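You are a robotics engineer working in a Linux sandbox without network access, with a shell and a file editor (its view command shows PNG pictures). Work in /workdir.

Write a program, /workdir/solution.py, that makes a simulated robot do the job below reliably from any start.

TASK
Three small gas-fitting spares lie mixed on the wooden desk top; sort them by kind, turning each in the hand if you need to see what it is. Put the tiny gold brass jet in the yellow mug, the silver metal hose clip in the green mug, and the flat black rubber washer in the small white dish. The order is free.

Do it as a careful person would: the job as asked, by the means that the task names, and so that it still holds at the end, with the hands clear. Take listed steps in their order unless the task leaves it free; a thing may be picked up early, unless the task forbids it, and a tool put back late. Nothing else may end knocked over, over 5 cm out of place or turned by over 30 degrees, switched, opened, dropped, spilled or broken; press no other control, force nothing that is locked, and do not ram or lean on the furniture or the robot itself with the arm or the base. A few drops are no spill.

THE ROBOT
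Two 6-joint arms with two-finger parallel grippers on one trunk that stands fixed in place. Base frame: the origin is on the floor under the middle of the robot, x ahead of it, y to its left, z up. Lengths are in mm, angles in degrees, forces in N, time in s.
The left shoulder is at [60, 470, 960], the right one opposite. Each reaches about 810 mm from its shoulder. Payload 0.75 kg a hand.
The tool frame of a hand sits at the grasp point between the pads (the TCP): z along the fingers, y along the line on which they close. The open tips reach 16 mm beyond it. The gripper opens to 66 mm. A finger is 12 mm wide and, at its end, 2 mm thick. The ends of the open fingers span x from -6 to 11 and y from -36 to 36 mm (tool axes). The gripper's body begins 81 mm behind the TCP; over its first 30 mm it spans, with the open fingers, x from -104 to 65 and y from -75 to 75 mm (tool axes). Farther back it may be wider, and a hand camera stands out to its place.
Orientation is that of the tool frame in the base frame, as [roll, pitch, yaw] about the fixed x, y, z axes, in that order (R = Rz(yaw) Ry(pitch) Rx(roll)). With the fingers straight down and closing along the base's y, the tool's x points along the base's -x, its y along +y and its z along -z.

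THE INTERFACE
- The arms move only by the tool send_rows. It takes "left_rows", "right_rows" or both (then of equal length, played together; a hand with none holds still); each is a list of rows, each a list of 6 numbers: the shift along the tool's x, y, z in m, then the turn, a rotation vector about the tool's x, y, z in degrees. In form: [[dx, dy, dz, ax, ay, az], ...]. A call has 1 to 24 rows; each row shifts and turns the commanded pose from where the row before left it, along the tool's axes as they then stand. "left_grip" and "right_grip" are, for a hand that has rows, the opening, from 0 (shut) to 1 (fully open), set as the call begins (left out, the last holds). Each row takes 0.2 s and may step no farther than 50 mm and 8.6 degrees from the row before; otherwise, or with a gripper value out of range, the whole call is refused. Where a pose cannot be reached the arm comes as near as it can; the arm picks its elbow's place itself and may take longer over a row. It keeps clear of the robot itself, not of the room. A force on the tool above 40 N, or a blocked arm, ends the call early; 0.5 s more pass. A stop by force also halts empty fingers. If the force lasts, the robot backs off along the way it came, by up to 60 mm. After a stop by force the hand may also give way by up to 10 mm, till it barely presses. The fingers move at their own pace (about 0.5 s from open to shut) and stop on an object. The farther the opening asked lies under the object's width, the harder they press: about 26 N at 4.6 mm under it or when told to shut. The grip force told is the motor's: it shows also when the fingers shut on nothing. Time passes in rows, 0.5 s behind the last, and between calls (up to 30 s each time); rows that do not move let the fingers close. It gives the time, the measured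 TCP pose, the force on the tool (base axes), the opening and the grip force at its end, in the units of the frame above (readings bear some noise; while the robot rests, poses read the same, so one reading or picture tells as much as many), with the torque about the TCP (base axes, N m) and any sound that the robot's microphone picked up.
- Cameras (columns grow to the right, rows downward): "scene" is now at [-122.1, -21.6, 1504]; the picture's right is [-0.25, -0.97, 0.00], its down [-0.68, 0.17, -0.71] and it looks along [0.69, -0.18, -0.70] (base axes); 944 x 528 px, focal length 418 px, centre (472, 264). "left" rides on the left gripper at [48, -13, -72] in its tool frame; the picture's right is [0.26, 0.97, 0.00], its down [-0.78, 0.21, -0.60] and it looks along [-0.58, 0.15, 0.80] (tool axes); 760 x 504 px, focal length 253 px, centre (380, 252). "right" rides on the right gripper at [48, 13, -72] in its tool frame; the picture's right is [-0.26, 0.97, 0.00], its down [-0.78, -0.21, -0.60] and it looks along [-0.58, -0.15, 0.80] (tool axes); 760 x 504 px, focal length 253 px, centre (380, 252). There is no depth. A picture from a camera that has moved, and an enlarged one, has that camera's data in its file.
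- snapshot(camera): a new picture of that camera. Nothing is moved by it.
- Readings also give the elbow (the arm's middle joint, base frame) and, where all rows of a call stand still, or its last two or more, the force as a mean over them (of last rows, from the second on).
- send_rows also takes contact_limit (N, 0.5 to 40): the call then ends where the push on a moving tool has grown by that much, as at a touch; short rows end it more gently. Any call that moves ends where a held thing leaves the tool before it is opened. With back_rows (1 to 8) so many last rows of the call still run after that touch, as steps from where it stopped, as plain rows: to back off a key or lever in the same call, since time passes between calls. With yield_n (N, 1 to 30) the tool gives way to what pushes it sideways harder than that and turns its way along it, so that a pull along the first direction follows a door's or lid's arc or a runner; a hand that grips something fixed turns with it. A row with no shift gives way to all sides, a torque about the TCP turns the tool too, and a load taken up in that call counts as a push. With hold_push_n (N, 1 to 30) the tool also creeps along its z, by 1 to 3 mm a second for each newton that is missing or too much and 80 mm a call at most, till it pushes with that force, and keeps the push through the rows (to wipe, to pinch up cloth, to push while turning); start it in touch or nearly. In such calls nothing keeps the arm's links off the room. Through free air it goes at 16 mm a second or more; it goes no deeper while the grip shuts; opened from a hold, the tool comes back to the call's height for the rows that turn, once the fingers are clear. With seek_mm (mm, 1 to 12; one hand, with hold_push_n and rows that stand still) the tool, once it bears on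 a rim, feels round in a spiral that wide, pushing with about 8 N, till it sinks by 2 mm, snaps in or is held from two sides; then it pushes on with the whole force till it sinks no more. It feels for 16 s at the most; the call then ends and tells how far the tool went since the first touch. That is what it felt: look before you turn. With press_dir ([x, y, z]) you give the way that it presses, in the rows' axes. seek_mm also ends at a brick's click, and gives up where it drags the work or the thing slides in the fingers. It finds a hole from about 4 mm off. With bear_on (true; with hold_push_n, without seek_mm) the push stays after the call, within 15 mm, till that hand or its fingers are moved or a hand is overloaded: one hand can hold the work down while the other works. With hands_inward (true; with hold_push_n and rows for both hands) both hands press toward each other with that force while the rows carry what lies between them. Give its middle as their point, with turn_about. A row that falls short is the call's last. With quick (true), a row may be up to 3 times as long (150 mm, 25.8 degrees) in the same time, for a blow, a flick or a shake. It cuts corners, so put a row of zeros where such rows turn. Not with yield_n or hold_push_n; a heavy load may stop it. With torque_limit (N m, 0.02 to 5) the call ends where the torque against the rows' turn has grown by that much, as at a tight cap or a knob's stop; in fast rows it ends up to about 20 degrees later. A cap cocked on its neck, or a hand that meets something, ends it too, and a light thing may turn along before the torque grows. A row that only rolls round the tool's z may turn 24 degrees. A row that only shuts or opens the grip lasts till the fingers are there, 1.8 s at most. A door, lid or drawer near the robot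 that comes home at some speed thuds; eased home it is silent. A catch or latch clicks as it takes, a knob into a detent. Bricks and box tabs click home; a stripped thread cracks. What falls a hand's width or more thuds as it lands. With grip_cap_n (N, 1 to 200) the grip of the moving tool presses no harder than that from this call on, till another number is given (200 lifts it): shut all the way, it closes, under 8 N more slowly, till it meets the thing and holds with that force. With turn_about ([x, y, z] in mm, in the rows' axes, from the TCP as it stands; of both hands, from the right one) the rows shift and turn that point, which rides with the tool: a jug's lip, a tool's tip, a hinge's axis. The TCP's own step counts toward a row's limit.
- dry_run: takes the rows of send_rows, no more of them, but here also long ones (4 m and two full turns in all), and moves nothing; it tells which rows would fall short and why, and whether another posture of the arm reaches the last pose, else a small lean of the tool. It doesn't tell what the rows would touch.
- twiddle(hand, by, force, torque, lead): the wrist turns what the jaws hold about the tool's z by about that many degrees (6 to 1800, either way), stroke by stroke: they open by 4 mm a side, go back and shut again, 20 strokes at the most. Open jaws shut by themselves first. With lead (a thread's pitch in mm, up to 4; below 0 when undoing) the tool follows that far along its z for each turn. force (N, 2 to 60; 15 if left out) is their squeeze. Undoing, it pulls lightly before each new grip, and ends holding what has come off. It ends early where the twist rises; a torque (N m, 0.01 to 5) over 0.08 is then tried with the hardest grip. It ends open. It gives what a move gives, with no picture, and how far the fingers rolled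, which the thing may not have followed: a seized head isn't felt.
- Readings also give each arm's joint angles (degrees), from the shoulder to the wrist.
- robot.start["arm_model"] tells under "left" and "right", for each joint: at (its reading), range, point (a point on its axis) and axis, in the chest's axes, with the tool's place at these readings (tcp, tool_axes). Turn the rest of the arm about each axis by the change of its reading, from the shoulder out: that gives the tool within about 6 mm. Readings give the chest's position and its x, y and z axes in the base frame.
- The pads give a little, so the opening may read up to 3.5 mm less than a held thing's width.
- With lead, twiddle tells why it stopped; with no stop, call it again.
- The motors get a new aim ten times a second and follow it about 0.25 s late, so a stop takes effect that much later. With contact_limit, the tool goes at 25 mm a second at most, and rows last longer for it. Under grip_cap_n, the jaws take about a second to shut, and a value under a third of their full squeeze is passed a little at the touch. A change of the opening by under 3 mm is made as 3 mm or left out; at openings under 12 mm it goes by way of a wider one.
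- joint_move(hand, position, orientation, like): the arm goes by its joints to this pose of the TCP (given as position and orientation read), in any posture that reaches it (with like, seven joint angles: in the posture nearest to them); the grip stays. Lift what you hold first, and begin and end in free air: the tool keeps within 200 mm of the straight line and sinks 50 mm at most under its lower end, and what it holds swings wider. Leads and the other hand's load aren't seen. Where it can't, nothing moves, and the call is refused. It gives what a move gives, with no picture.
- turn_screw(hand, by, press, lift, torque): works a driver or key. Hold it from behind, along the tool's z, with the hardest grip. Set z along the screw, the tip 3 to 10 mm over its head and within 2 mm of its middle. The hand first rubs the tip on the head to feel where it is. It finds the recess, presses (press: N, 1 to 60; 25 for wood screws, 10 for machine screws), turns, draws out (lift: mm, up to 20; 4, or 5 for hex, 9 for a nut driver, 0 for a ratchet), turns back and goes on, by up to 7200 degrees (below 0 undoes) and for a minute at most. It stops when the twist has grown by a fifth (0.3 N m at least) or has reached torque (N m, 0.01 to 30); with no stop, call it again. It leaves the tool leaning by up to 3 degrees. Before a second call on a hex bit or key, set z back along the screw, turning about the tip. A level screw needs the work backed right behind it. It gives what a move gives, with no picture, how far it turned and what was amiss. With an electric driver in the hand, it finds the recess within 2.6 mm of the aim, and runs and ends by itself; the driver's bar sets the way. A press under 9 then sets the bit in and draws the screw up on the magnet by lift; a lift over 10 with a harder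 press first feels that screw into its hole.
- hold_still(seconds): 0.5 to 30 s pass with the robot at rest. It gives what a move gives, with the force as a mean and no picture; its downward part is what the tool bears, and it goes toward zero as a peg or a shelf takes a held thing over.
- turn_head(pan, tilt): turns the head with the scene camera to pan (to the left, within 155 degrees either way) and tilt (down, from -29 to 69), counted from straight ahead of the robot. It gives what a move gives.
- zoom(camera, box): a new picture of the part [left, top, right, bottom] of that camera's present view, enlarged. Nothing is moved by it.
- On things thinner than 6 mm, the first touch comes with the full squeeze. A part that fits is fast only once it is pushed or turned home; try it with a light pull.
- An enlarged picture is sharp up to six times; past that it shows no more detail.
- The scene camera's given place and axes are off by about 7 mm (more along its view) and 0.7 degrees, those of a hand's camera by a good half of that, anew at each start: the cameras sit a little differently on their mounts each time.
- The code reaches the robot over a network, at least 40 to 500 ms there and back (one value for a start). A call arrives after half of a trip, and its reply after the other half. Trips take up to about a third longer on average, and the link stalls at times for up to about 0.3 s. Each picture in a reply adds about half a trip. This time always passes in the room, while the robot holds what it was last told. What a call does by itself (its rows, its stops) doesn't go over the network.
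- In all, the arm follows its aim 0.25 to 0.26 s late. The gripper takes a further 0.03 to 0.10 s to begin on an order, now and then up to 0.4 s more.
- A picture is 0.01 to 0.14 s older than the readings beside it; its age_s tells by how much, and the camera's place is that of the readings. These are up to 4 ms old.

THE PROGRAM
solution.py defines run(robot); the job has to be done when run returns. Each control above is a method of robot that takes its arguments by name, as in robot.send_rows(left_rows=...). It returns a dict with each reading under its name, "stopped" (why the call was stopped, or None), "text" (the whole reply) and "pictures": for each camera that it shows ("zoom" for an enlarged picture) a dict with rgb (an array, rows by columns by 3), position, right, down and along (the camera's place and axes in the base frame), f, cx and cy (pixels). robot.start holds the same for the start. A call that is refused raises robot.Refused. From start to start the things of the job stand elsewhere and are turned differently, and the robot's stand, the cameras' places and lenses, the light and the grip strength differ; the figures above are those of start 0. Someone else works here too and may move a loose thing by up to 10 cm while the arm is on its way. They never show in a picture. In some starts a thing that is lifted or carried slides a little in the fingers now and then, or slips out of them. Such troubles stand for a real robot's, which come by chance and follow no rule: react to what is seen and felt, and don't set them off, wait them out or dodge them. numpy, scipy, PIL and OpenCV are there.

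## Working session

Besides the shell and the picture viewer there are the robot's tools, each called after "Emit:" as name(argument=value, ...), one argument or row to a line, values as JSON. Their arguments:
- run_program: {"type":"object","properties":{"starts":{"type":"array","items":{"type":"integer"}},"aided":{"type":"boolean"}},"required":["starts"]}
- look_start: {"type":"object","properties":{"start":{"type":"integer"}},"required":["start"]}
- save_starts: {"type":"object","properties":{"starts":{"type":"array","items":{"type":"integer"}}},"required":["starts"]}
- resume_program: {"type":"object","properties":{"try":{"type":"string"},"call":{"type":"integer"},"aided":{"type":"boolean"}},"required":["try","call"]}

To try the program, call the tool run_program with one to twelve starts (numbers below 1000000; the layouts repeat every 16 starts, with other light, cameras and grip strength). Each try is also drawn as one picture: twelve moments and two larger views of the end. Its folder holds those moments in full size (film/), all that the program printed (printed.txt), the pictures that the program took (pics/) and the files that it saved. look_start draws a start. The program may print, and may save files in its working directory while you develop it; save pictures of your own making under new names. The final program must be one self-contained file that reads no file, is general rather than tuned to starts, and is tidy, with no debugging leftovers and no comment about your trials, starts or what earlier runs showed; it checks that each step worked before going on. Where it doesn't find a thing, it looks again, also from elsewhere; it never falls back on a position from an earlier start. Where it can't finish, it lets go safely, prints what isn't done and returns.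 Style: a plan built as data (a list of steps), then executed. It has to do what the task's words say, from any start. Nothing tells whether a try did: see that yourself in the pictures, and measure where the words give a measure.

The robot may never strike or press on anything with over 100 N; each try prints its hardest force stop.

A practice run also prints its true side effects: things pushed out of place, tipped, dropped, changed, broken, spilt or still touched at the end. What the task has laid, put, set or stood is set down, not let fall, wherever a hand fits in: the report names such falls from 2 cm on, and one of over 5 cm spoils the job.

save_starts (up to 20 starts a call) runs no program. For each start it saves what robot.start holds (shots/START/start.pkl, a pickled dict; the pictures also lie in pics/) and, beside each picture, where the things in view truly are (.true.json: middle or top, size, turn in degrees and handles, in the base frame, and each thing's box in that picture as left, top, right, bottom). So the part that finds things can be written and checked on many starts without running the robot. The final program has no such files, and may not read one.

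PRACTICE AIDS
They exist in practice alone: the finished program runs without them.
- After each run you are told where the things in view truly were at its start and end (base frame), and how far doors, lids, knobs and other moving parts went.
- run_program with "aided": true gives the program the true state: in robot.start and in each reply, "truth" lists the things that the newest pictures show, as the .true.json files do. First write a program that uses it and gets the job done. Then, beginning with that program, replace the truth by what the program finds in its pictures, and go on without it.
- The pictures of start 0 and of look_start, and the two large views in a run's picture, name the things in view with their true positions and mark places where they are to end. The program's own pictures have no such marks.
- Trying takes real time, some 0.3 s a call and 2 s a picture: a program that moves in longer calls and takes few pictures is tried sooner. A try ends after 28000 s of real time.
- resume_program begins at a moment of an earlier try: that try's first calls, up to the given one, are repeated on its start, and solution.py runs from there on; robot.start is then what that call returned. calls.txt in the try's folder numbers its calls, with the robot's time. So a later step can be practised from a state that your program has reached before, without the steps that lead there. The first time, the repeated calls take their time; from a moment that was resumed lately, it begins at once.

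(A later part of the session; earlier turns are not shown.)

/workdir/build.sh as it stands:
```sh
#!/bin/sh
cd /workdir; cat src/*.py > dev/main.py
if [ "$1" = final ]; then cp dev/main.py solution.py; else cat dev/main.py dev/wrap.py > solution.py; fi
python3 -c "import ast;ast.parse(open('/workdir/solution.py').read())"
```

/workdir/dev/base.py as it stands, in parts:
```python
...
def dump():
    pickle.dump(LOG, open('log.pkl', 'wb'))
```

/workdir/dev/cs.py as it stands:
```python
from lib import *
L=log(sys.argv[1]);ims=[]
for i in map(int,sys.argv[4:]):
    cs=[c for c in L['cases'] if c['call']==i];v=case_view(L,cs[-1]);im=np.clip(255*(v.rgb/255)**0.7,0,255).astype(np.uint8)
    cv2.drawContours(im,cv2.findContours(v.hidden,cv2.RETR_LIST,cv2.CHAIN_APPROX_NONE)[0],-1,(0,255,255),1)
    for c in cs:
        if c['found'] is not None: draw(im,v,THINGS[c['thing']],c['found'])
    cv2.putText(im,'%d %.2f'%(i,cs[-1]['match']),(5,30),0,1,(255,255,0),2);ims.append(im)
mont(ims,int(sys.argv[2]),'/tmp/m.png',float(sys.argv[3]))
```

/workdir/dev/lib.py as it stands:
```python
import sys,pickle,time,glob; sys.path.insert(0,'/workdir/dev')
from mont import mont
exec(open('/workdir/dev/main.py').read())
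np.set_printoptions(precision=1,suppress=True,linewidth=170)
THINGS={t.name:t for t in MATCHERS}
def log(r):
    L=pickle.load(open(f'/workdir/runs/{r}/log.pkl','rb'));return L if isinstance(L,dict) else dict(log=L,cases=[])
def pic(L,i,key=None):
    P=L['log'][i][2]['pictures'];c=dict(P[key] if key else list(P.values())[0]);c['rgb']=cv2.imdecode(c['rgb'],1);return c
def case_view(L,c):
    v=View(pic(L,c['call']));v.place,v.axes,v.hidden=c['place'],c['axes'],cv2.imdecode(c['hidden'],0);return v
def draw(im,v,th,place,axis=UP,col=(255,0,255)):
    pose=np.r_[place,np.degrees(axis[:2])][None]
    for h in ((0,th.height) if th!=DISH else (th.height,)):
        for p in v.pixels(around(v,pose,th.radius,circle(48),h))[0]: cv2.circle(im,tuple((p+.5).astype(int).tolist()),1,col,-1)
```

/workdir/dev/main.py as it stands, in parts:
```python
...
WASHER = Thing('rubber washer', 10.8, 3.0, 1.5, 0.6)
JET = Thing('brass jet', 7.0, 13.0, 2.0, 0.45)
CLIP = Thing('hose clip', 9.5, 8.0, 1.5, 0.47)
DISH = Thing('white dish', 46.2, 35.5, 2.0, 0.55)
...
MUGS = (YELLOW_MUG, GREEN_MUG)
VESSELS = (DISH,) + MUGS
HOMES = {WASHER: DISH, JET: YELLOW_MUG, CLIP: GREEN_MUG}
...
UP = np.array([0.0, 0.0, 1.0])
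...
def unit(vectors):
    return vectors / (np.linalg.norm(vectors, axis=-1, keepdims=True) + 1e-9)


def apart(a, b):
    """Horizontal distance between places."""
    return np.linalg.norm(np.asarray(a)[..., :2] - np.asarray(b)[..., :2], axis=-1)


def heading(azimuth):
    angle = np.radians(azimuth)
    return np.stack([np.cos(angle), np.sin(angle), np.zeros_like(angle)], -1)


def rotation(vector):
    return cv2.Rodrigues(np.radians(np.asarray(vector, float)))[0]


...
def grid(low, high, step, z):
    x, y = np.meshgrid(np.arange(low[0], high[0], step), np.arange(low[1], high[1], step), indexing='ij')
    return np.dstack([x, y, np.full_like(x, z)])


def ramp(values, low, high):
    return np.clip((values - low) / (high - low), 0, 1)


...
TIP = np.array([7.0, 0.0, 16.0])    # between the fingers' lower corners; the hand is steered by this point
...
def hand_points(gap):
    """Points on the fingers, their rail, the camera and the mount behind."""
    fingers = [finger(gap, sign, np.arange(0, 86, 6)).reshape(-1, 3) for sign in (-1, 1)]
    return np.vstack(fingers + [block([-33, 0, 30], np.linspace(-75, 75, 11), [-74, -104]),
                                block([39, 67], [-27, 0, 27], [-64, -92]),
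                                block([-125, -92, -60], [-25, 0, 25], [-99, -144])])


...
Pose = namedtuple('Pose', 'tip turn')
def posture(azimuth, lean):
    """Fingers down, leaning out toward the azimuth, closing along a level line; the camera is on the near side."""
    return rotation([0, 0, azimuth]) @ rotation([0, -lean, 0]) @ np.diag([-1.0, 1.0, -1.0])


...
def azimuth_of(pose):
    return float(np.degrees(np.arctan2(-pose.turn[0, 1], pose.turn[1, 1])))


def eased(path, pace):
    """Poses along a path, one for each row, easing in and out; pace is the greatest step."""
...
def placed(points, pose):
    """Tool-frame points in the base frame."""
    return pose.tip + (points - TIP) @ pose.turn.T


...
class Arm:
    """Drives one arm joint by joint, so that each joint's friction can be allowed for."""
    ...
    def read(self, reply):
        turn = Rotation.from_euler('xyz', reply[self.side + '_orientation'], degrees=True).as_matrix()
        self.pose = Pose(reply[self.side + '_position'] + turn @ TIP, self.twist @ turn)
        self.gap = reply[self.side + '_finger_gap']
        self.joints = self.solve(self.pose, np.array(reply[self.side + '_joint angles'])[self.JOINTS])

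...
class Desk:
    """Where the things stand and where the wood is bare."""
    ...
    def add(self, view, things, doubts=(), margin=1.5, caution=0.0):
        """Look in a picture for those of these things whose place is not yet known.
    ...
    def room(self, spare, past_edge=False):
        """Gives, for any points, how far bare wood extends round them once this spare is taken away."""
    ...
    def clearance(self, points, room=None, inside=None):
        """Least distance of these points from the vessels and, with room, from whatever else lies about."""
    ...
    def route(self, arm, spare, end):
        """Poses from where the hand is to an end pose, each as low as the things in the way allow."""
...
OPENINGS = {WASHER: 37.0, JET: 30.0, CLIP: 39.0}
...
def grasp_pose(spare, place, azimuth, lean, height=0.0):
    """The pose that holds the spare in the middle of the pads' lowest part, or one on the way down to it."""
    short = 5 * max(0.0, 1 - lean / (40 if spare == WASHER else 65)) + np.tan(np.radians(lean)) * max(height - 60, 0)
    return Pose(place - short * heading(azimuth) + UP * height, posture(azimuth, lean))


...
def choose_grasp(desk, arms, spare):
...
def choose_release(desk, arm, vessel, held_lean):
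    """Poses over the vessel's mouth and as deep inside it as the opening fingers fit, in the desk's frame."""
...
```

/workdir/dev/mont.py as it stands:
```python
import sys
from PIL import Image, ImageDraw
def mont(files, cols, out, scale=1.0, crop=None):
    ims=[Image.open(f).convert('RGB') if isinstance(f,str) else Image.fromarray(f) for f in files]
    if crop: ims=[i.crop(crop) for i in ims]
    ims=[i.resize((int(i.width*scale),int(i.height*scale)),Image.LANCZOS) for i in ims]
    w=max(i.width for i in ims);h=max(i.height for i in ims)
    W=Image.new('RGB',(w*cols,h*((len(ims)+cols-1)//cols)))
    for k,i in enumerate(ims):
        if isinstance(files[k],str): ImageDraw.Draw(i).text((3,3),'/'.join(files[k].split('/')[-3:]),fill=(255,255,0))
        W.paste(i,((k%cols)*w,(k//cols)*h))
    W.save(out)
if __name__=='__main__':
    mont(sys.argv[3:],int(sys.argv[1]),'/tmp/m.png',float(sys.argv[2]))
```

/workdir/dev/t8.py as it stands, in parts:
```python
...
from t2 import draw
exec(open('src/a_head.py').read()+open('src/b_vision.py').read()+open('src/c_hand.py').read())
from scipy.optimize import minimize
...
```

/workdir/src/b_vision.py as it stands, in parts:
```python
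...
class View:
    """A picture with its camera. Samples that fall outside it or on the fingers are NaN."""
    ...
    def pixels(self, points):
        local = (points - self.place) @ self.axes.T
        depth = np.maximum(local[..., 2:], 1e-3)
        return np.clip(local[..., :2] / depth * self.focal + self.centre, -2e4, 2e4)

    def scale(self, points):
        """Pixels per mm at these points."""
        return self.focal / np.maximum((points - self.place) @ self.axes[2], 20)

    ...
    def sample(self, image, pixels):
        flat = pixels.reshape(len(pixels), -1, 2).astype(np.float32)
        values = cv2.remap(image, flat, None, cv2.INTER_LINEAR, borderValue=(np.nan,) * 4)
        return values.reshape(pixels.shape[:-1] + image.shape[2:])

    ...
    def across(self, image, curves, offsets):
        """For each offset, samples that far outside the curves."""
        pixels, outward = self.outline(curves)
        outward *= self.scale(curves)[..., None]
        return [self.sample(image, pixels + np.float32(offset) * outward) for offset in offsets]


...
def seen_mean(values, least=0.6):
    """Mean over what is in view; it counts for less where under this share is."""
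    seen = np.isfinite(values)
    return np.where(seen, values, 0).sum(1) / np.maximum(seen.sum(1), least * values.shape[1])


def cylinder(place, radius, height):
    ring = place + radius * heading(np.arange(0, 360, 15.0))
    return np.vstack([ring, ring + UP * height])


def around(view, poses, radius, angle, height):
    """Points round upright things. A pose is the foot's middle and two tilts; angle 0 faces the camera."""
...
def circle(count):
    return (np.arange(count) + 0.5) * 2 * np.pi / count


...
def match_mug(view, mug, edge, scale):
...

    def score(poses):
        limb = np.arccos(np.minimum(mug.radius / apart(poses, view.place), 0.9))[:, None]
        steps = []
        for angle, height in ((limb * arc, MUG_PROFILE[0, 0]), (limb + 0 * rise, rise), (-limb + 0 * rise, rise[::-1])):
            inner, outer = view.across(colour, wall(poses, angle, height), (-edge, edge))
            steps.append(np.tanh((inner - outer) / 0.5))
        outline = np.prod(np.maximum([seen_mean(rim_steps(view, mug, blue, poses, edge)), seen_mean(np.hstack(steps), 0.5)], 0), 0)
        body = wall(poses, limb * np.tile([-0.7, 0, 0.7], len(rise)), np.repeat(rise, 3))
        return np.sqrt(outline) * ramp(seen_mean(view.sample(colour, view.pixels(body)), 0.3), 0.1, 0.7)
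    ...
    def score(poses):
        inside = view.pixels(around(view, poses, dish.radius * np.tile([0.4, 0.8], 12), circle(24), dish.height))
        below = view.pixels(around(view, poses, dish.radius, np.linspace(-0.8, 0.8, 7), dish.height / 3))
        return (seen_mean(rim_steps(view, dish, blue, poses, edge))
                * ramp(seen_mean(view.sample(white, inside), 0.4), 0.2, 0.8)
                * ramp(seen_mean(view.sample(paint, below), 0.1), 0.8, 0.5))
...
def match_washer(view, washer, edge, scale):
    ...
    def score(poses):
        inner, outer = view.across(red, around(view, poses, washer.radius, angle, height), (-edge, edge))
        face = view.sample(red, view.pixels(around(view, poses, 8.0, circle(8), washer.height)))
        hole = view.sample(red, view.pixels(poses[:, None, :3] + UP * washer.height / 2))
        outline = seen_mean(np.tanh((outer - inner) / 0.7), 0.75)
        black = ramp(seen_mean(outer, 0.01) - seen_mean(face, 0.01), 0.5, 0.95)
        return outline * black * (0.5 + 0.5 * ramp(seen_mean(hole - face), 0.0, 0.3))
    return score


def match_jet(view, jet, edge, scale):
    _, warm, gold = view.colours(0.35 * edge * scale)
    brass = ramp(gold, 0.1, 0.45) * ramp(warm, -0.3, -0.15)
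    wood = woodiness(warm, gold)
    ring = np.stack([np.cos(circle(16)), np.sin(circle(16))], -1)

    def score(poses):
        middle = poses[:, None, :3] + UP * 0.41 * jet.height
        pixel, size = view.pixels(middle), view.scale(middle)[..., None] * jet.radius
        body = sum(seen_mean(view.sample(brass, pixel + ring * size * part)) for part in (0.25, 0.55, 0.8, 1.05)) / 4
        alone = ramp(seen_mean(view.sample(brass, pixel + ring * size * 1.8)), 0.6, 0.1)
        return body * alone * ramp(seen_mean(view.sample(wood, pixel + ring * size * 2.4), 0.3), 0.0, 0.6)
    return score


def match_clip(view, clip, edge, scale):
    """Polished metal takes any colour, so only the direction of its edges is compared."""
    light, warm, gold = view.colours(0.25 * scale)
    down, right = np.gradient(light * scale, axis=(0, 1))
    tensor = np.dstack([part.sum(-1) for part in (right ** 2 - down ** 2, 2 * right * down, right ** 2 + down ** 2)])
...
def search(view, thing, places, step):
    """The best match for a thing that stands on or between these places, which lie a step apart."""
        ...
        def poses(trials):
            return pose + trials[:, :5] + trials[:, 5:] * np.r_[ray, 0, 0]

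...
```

View /tmp/m.png

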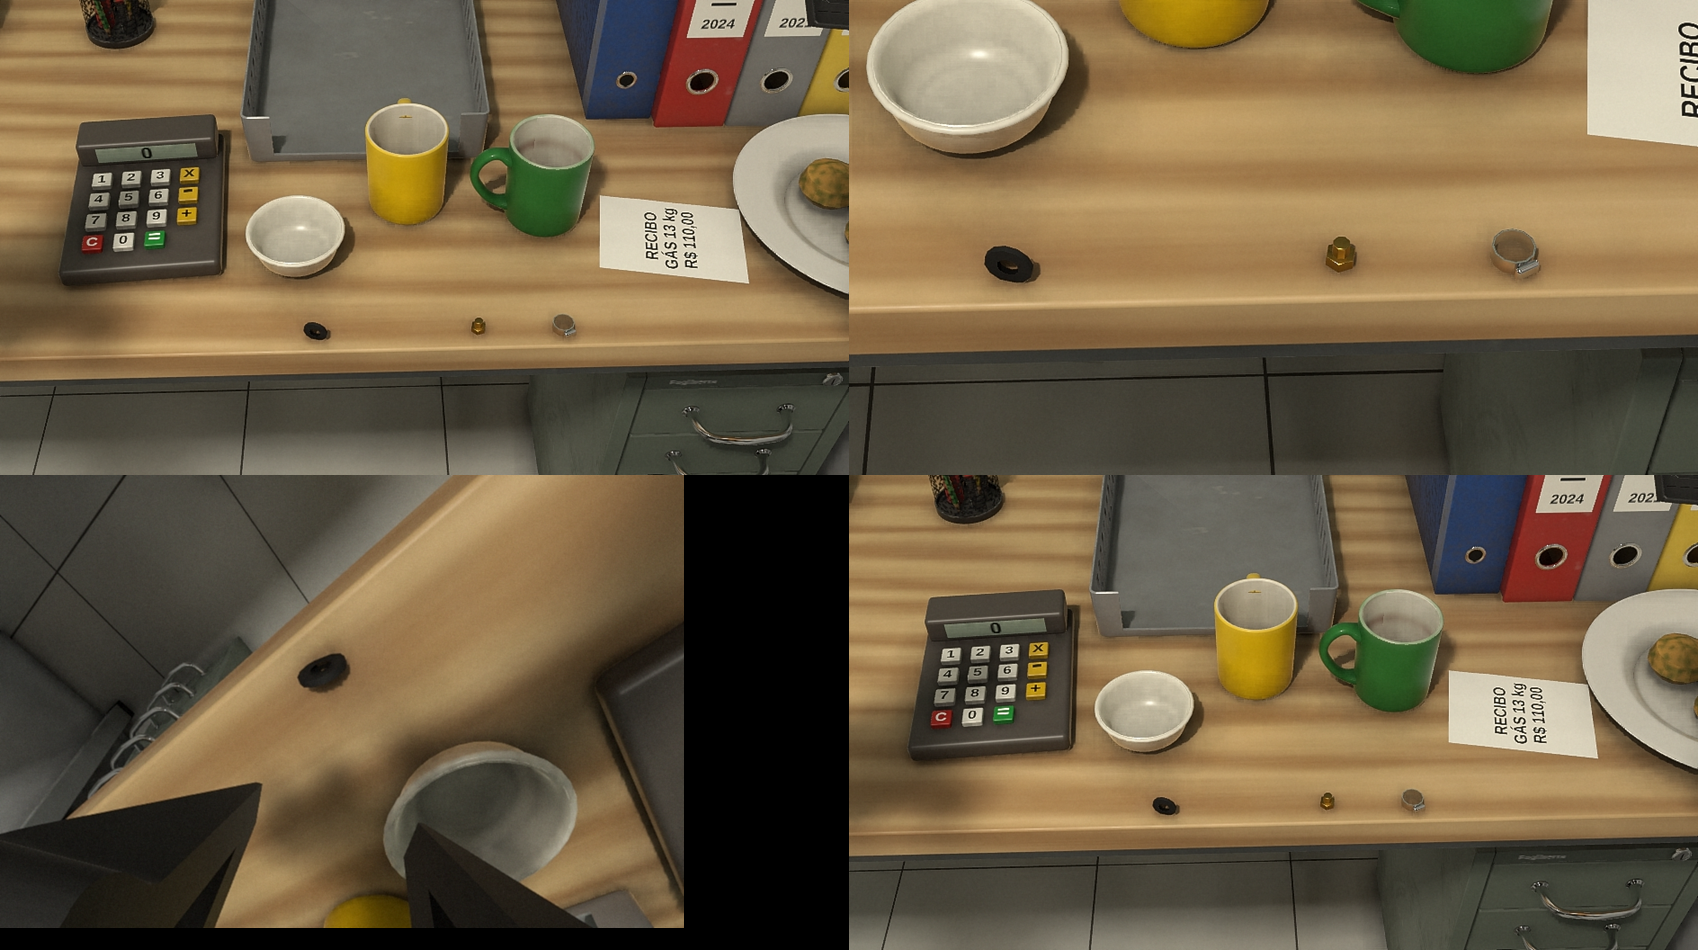

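```bash
cd /workdir && cat dev/t9.py; ls runs
```

```text
import sys,pickle,time; sys.path.insert(0,'dev')
from orth import load, mont
exec(open('solution.py').read())
class R: start=pickle.load(open('shots/11/start.pkl','rb'))
arms=[Arm(R,s) for s in ('left','right')]
for f in ('runs/006_start1/log.pkl','runs/006_start11/log.pkl'):
    D=load(f);v=View(D['scenezoom']['pic']);d=Desk(v,800);d.add(v,HOMES);_NOTES.clear()
    for sp in HOMES:
        g=choose_grasp(d,arms,sp);a=g.arm;a.pose=grasp_pose(sp,d.places[sp],g.azimuth,g.lean);a.joints=a.command=a.solve(a.pose,a.solve(a.pose,a.joints))
        a.load=TIP+cylinder(np.zeros(3),11,3)@posture(g.azimuth,g.lean);a.gap=OPENINGS[sp]-18
        e,_=choose_release(d,a,HOMES[sp],g.lean);t=time.time();p=d.route(a,sp,Pose(e.tip+6*UP,e.turn))
        _note('%.2f'%(time.time()-t),' '.join('%d,%d,%d/%d'%(*(q.tip-800*UP),lean_of(q)) for q in p[::3]),len(eased([a.pose]+p,24)),d.free_spot(arms,d.places[sp],d.room(sp)))
        a.send=lambda rows,o=None:_note(len(rows),np.abs(rows).max(0)*[1e3,1e3,1e3,1,1,1]);_glide(a,p,24)
    print('\n'.join(_NOTES))
002_start0
003_start0
004_start0
005_start0
006_start1
006_start11
007_start2
008_start2
008_start9
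009_start2
009_start9
010_start0
010_start1
010_start2
010_start9
011_start0
011_start2
012_start1
012_start2
012_start6
012_start9
013_start11
013_start12
013_start13
013_start15
013_start3
014_start0
014_start9
```

```bash
cd /workdir && ./build.sh && cd dev && cat > mc.py <<'EOF'
# Monte Carlo: where a slipped washer lands and how much room the best grasp has there
from lib import *
import warnings;warnings.simplefilter('ignore')
from multiprocessing import Pool
RUNS=['014_start0','012_start1','012_start2','013_start3','012_start6','012_start9','013_start11','013_start12','013_start13','013_start15']
def scene(r):
    L=log(r);st=dict(L['log'][0][2]);st['pictures']={k:dict(c,rgb=cv2.imdecode(c['rgb'],1)) for k,c in st['pictures'].items()}
    class R: start=st
    arms=[Arm(R,s) for s in ('left','right')];v=View(pic(L,L['cases'][0]['call']));d=Desk(v,800);d.add(v,HOMES)
    return arms,d,v
def landings(arms,d,n):
    rng=np.random.default_rng(1);g=choose_grasp(d,arms,WASHER);a=g.arm;a.pose=grasp_pose(WASHER,d.places[WASHER],g.azimuth,g.lean)
    a.load=TIP+cylinder(np.zeros(3),11,3)@posture(g.azimuth,g.lean);a.gap=19
    e,_=choose_release(d,a,DISH,g.lean);P=eased([a.pose]+d.route(a,WASHER,Pose(e.tip+6*UP,e.turn)),6);room=d.room(WASHER,True);out=[]
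    P=[p for p in P if apart(p.tip,d.places[DISH])>40 and p.tip[2]>812]
    while len(out)<n:
        p=P[rng.integers(len(P))];s=70 if rng.random()<.15 else 20
        end=p.tip+rotation([0,0,azimuth_of(p)])@np.r_[rng.normal(22,s),rng.normal(0,s),0]
        q=p.tip.copy()
        for f in np.linspace(0,1,40):
            t=p.tip+f*(end-p.tip)
            if f>0 and (apart(t,d.places[DISH])<41 or min(apart(t,d.places[m]) for m in MUGS)<47): q=p.tip+max(0,f-rng.random()*.3)*(end-p.tip) if apart(p.tip,d.places[DISH])>50 else q;break
            if room(t)<8 and min(apart(t,d.places[m])-m.radius for m in VESSELS)>60 and min(apart(t,d.places[m]) for m in (JET,CLIP))>25: break
            q=t
        out.append(np.r_[q[:2],800])
    return out
def job(r):
    arms,d,v=scene(r);Q=landings(arms,d,30);res=[];old=d.places[WASHER];d.bare[apart(d.cells,old)<24]=True
    for q in Q:
        d.places[WASHER]=q
        if q[0]<385: res.append((q,None));continue
        g=choose_grasp(d,arms,WASHER);P=np.array([placed(hand_points(OPENINGS[WASHER]),grasp_pose(WASHER,q,g.azimuth,g.lean,h)) for h in (0,30,60,90)])
        res.append((q,d.clearance(P,d.room(WASHER,True)),d.clearance(P)))
    im=v.rgb.astype(np.uint8).copy()
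    for x in res:
        c=x[1];cv2.circle(im,tuple(v.pixels(x[0]).astype(int).tolist()),4,(0,0,0) if c is None else (0,200,0) if c>8 else (0,0,255) if c>2 else (255,0,255) if c>-3 else (255,0,0),-1)
    return r,res,im[100:450,80:700]
if __name__=='__main__':
    R=Pool(2).map(job,RUNS);pickle.dump([x[:2] for x in R],open('/tmp/mc.pkl','wb'))
    C=[x[1] for r in R for x in r[1]];n=len(C);print('floor',sum(c is None for c in C)/n,[(t,round(sum(c is not None and c<t for c in C)/n,2)) for t in (-3,2,8)])
    mont([x[2] for x in R],3,'/tmp/m.png',1.0)
EOF
time python3 mc.py
```

```text
floor 0.006666666666666667 [(-3, 0.21), (2, 0.3), (8, 0.37)]
real	0m41.081s
user	1m8.389s
sys	0m1.107s
```

View /tmp/m.png

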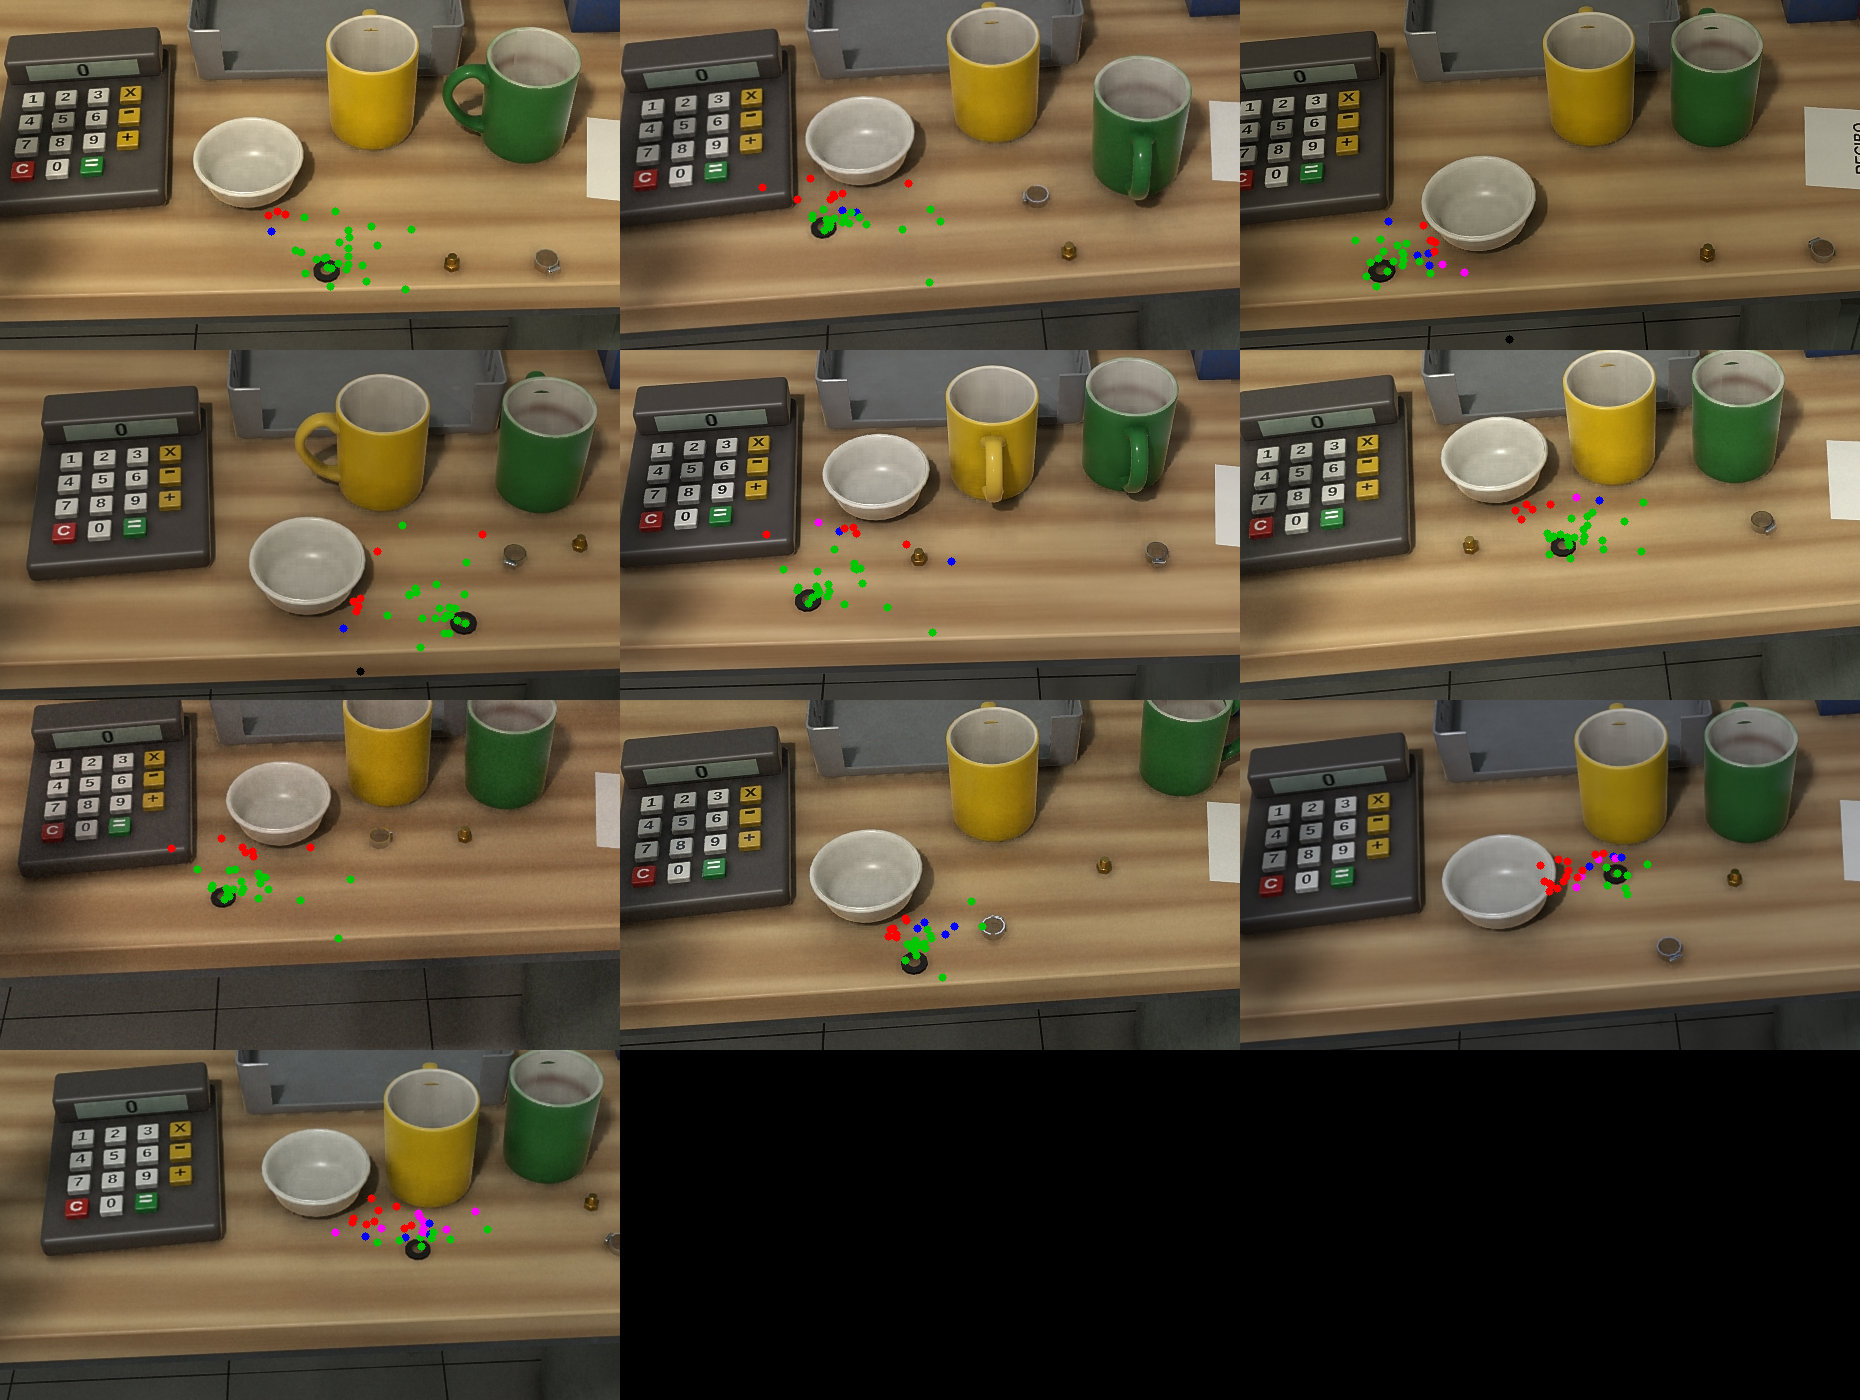

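```bash
cd /workdir && sed -n '/== approach rubber washer call 157/,/== inspect/p' runs/013_start13/notes.txt | grep -v lens | cut -c1-170 | tail -22; cd dev; python3 cs.py 013_start13 3 0.8 160 167 169 177 126 157
```

```text
  move#165 l to [576.5   6.  838. ] d [  0.5  -1.4 -22. ] off [-2.1  2.8 -7.6] rot [ 0.2  0.5 -0.3] gap 37.1 F [-3.5  2.7  5.3] lag [ 0.28  0.2  -1.13 -0.62  0.24  0.8 ]
  move#166 l to [576.5   6.  838. ] d [ 2.1 -2.8  7.6] off [ 0.3 -0.4 -2. ] rot [ 0.3  0.1 -0.1] gap 36.9 F [-9.   8.5  2.7] lag [ 0.22 -0.26 -1.06 -0.34  0.16  0.68]
  [pic call 167 zoom]
  search rubber washer [576.    5.2 800. ] 0.93
  twist [-0.9  1.2  0.8] point [575.7   4.8 801.4]
  move#168 l to [575.6   4.9 817.9] d [ -1.2  -0.8 -18. ] off [ 1.7 -0.1  0.1] rot [ 0.3 -0.3 -0.6] gap 37.1 F [ 0.9 -0.4  6. ] lag [ 0.35 -0.15 -0.14 -0.65 -0.3   0.72]
  [pic call 169 zoom]
  search rubber washer [575.3   4.7 799.9] 0.90
  twist [-1.1  1.4  1.1] point [575.8   4.4 801.1]
== land rubber washer call 169 t 272.1
  move#170 l to [575.7   4.5 809.6] d [-1.6 -0.3 -8.5] off [-0.7 -0.6 -0.1] rot [ 0.1 -0.1 -0.2] gap 37.1 F [ 2.9 -0.6  4.8] lag [ 0.25 -0.07 -0.33 -0.62 -0.2   0.86]
  move#171 l to [575.7   4.5 806.1] d [ 0.7  0.6 -3.4] off [-0.7  1.6 -3. ] rot [ 0.3  0.4 -0.1] gap 37.1 F [-6.7  5.3  6.4] lag [-0.03 -0.23 -0.4  -0.8  -0.5   1.08]
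  move#172 l to [575.7   4.5 802.6] d [ 0.7 -1.6 -0.5] off [-1.   0.3 -1.6] rot [0.4 0.1 0.1] gap 37.1 F [-7.9  7.9  6.1] lag [ 0.11 -0.15 -0.43  0.11 -0.4   0.15]
  move#173 l to [575.7   4.5 799.1] d [ 1.  -0.3 -1.9] off [ 0.1 -1.   2.1] rot [-0.6  0.2  0.5] gap 37.1 F [ 4.9 -5.7  8.4] lag [-0.12  0.1  -0.46  0.19 -0.09 -0.03]
  move#174 l to [575.7   4.5 795.6] d [-0.1  1.  -5.6] off [ 0.6 -0.9  5.4] rot [-0.4 -0.6  0. ] gap 36.7 F [ 1.5 -3.1  9.6] lag [-0.17  0.56 -0.95 -0.46  0.35  0.38]
  move#175 l to [575.7   4.5 792.1] d [-0.6  0.9 -8.9] off [ 0.8 -1.3  9.3] rot [-1.  -0.   0.6] gap 36.9 F [-23.2  19.    8.3] lag [-0.08  0.82 -1.38  0.02  0.22  0.07]
  move#176 l to [575.7   4.5 798.3] d [-0.8  1.3 -3. ] off [ 2.  -0.1  2.7] rot [-0.1 -0.4  0.3] gap 36.9 F [-20.9  17.3   4.4] lag [-0.1  -0.01 -0.95 -0.09  0.35 -0.03]
  TOUCH 801.0
  [pic call 177 zoom]
  search rubber washer [566.8  -4.6 801. ] -0.00
!! SETBACK the hand camera does not show it
== inspect - - call 177 t 283.6
```

View /tmp/m.png

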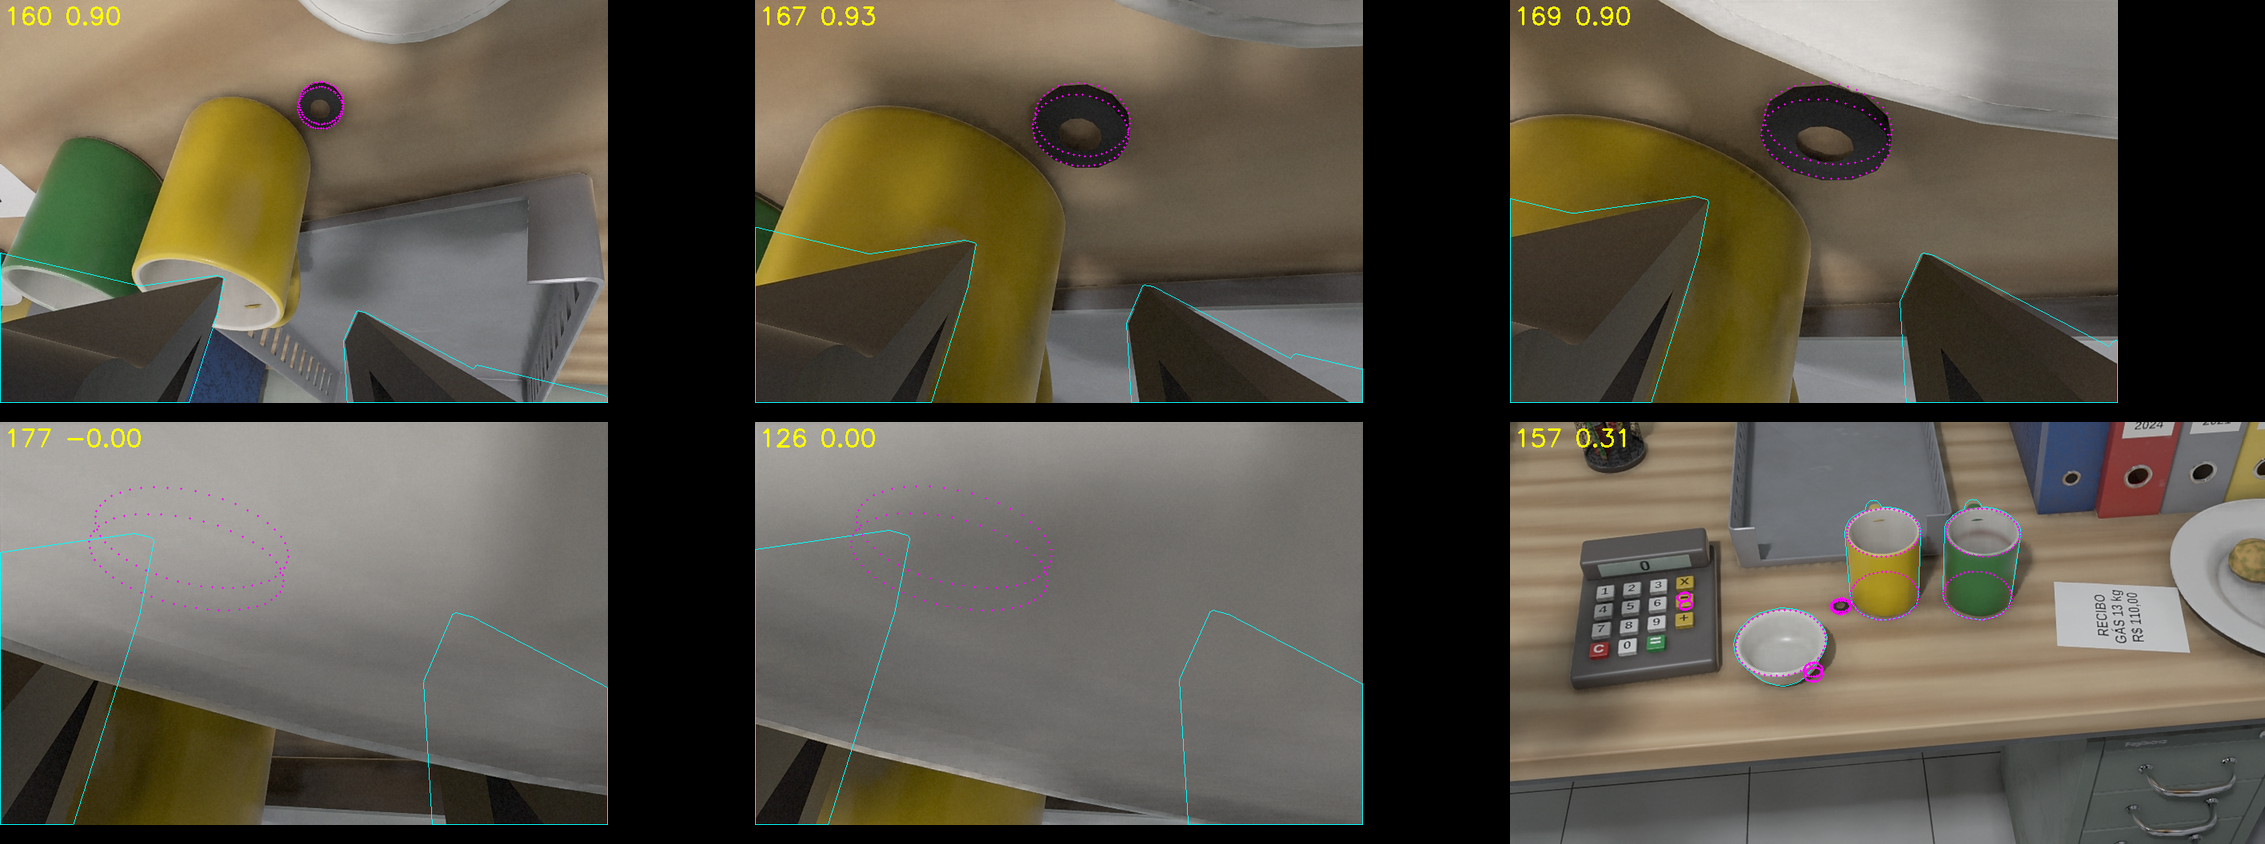

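```bash
cd /workdir && python3 - <<'EOF'
def sub(p,a,b):
    s=open(p).read();assert s.count(a)==1,(p,a,s.count(a));open(p,'w').write(s.replace(a,b))
p='src/b_vision.py'
sub(p,'''    def score(poses):
        inner, outer = view.across(red, around(view, poses, washer.radius, angle, height), (-edge, edge))''','''    def lying(poses):
        inner, outer = view.across(red, around(view, poses, washer.radius, angle, height), (-edge, edge))''')
sub(p,'''        return outline * black * (0.5 + 0.5 * ramp(seen_mean(hole - face), 0.0, 0.3))
    return score
''','''        return outline * black * (0.5 + 0.5 * ramp(seen_mean(hole - face), 0.0, 0.3))

    def ring(middle, radius, across, up):
        spokes = np.cos(circle(10))[:, None] * across + np.sin(circle(10))[:, None] * up
        return view.sample(red, view.pixels(middle + radius * spokes))

    def standing(poses):
        """After a fall it may stand on its rim, facing any way."""
        middle = poses[:, None, :3] + UP * washer.radius
        side = unit(np.cross(middle - view.place, UP))
        beyond = ring(middle, 1.35 * washer.radius, side, unit(np.cross(side, middle - view.place)))
        ends = view.sample(red, view.pixels(middle + np.outer([-8, 8], UP))).max(1, keepdims=True)
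        values = seen_mean(ramp(beyond - ends, 0.3, 0.6), 0.8) ** 4
        likely = values > 0.2
        if likely.any():
            ground = seen_mean(beyond[likely], 0.01)[:, None]
            faces = [np.hstack([ring(middle[likely], radius, way, UP) for radius in (6.3, 9.5)])
                     for way in heading(np.arange(0, 180, 12.0))]
            values[likely] *= np.max([seen_mean(np.tanh((ground - face) / 0.6), 0.8) for face in faces], 0) ** 3
        return np.where(likely, 0.85 * values, 0)

    return lambda poses: np.maximum(lying(poses), standing(poses))
''')
EOF
./build.sh; cd dev; python3 - <<'EOF'
from lib import *
import warnings;warnings.simplefilter('ignore')
L=log('014_start0')
for c in L['cases']:
    if c['call']>=489 and c['thing']=='rubber washer':
        v=case_view(L,c);t=time.time();s=search(v,WASHER,grid(c['low'],c['high']+.1,1.5,800).reshape(-1,3),1.5);print(c['call'],'%.2f'%c['match'],c['found'],'->','%.2f'%s.match,s.place,'%.1fs'%(time.time()-t))
EOF
time python3 h1.py "rubber washer" 012_start{1,2,6,9} 013_start{3,11,12,13,15}
```

```text
489 0.58 [420.7  50.4 800. ] -> 0.82 [414.7  50.2 800. ] 0.9s
489 0.00 [ 411.3 -181.6  800. ] -> 0.00 [ 411.3 -181.6  800. ] 0.0s
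490 0.07 [ 560.7 -203.4  800. ] -> 0.37 [ 524.8 -271.1  800. ] 0.4s
491 0.68 [420.5  51.2 800. ] -> 0.82 [414.1  49.8 800. ] 0.4s
493 0.58 [420.8  50.4 800. ] -> 0.82 [414.5  50.1 800. ] 0.1s
494 0.23 [417.2  42.  800. ] -> 0.82 [414.   44.4 800. ] 0.1s
head 31 true n 19 med 0.95 low: ['13s12#9 0.94', '13s12#7 0.95', '12s1#9 0.95', '13s13#9 0.95']
    false: ['12s2#7 0.57/0.96 [677 177]', '13s13#7 0.54/0.95 [670 148]', '12s6#7 0.50/0.96 [672 151]', '13s12#7 0.47/0.95 [680 157]', '13s15#7 0.45/0.96 [694 114]']
    missed [] changed []
hand first 15 true n 15 med 0.93 low: ['13s15#10 0.46', '13s13#133 0.87', '13s13#108 0.89', '12s6#10 0.89']
    false: ['13s15#54 0.30/0.94 [529 -39]', '13s15#10 0.25/0.46 [523 -35]', '13s3#10 0.01/0.93 [ 366 -152]', '13s13#108 0.01/0.89 [529  32]', '13s13#133 0.01/0.87 [532  34]']
    missed [] changed []
hand track 129 true n 66 med 0.94 low: ['13s13#116 0.69', '13s13#192 0.70', '12s6#12 0.88', '13s13#110 0.88']
    false: ['13s3#18 0.81/0.95 [ 421 -120]', '13s13#16 0.79/0.95 [512 -28]', '13s3#42 0.78/0.95 [467   3]', '12s1#41 0.78/0.94 [542  77]', '13s12#46 0.77/0.94 [563  63]']
    missed [('012_start1', 81), ('012_start1', 83), ('012_start1', 85), ('012_start1', 87), ('012_start1', 89), ('012_start1', 98)] changed []
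real	0m18.357s
user	0m34.114s
sys	0m1.035s
```

```bash
cd /workdir/dev && python3 - <<'EOF'
from lib import *
ims=[]
for r,i,p in (('012_start2',7,[677,177]),('013_start13',7,[670,148]),('012_start6',7,[672,151]),('013_start15',7,[694,114]),('014_start0',490,[525,-271])):
    L=log(r);v=View(pic(L,i));x,y=v.pixels(np.r_[p,810.8]).astype(int);im=cv2.resize(v.rgb[y-40:y+40,x-40:x+40].astype(np.uint8),None,fx=4,fy=4);cv2.circle(im,(160,160),int(4*10.8*v.scale(np.r_[p,810])),(255,0,255),1);ims.append(im)
mont(ims,5,'/tmp/m.png',1)
EOF
```

```text
(no output)
```

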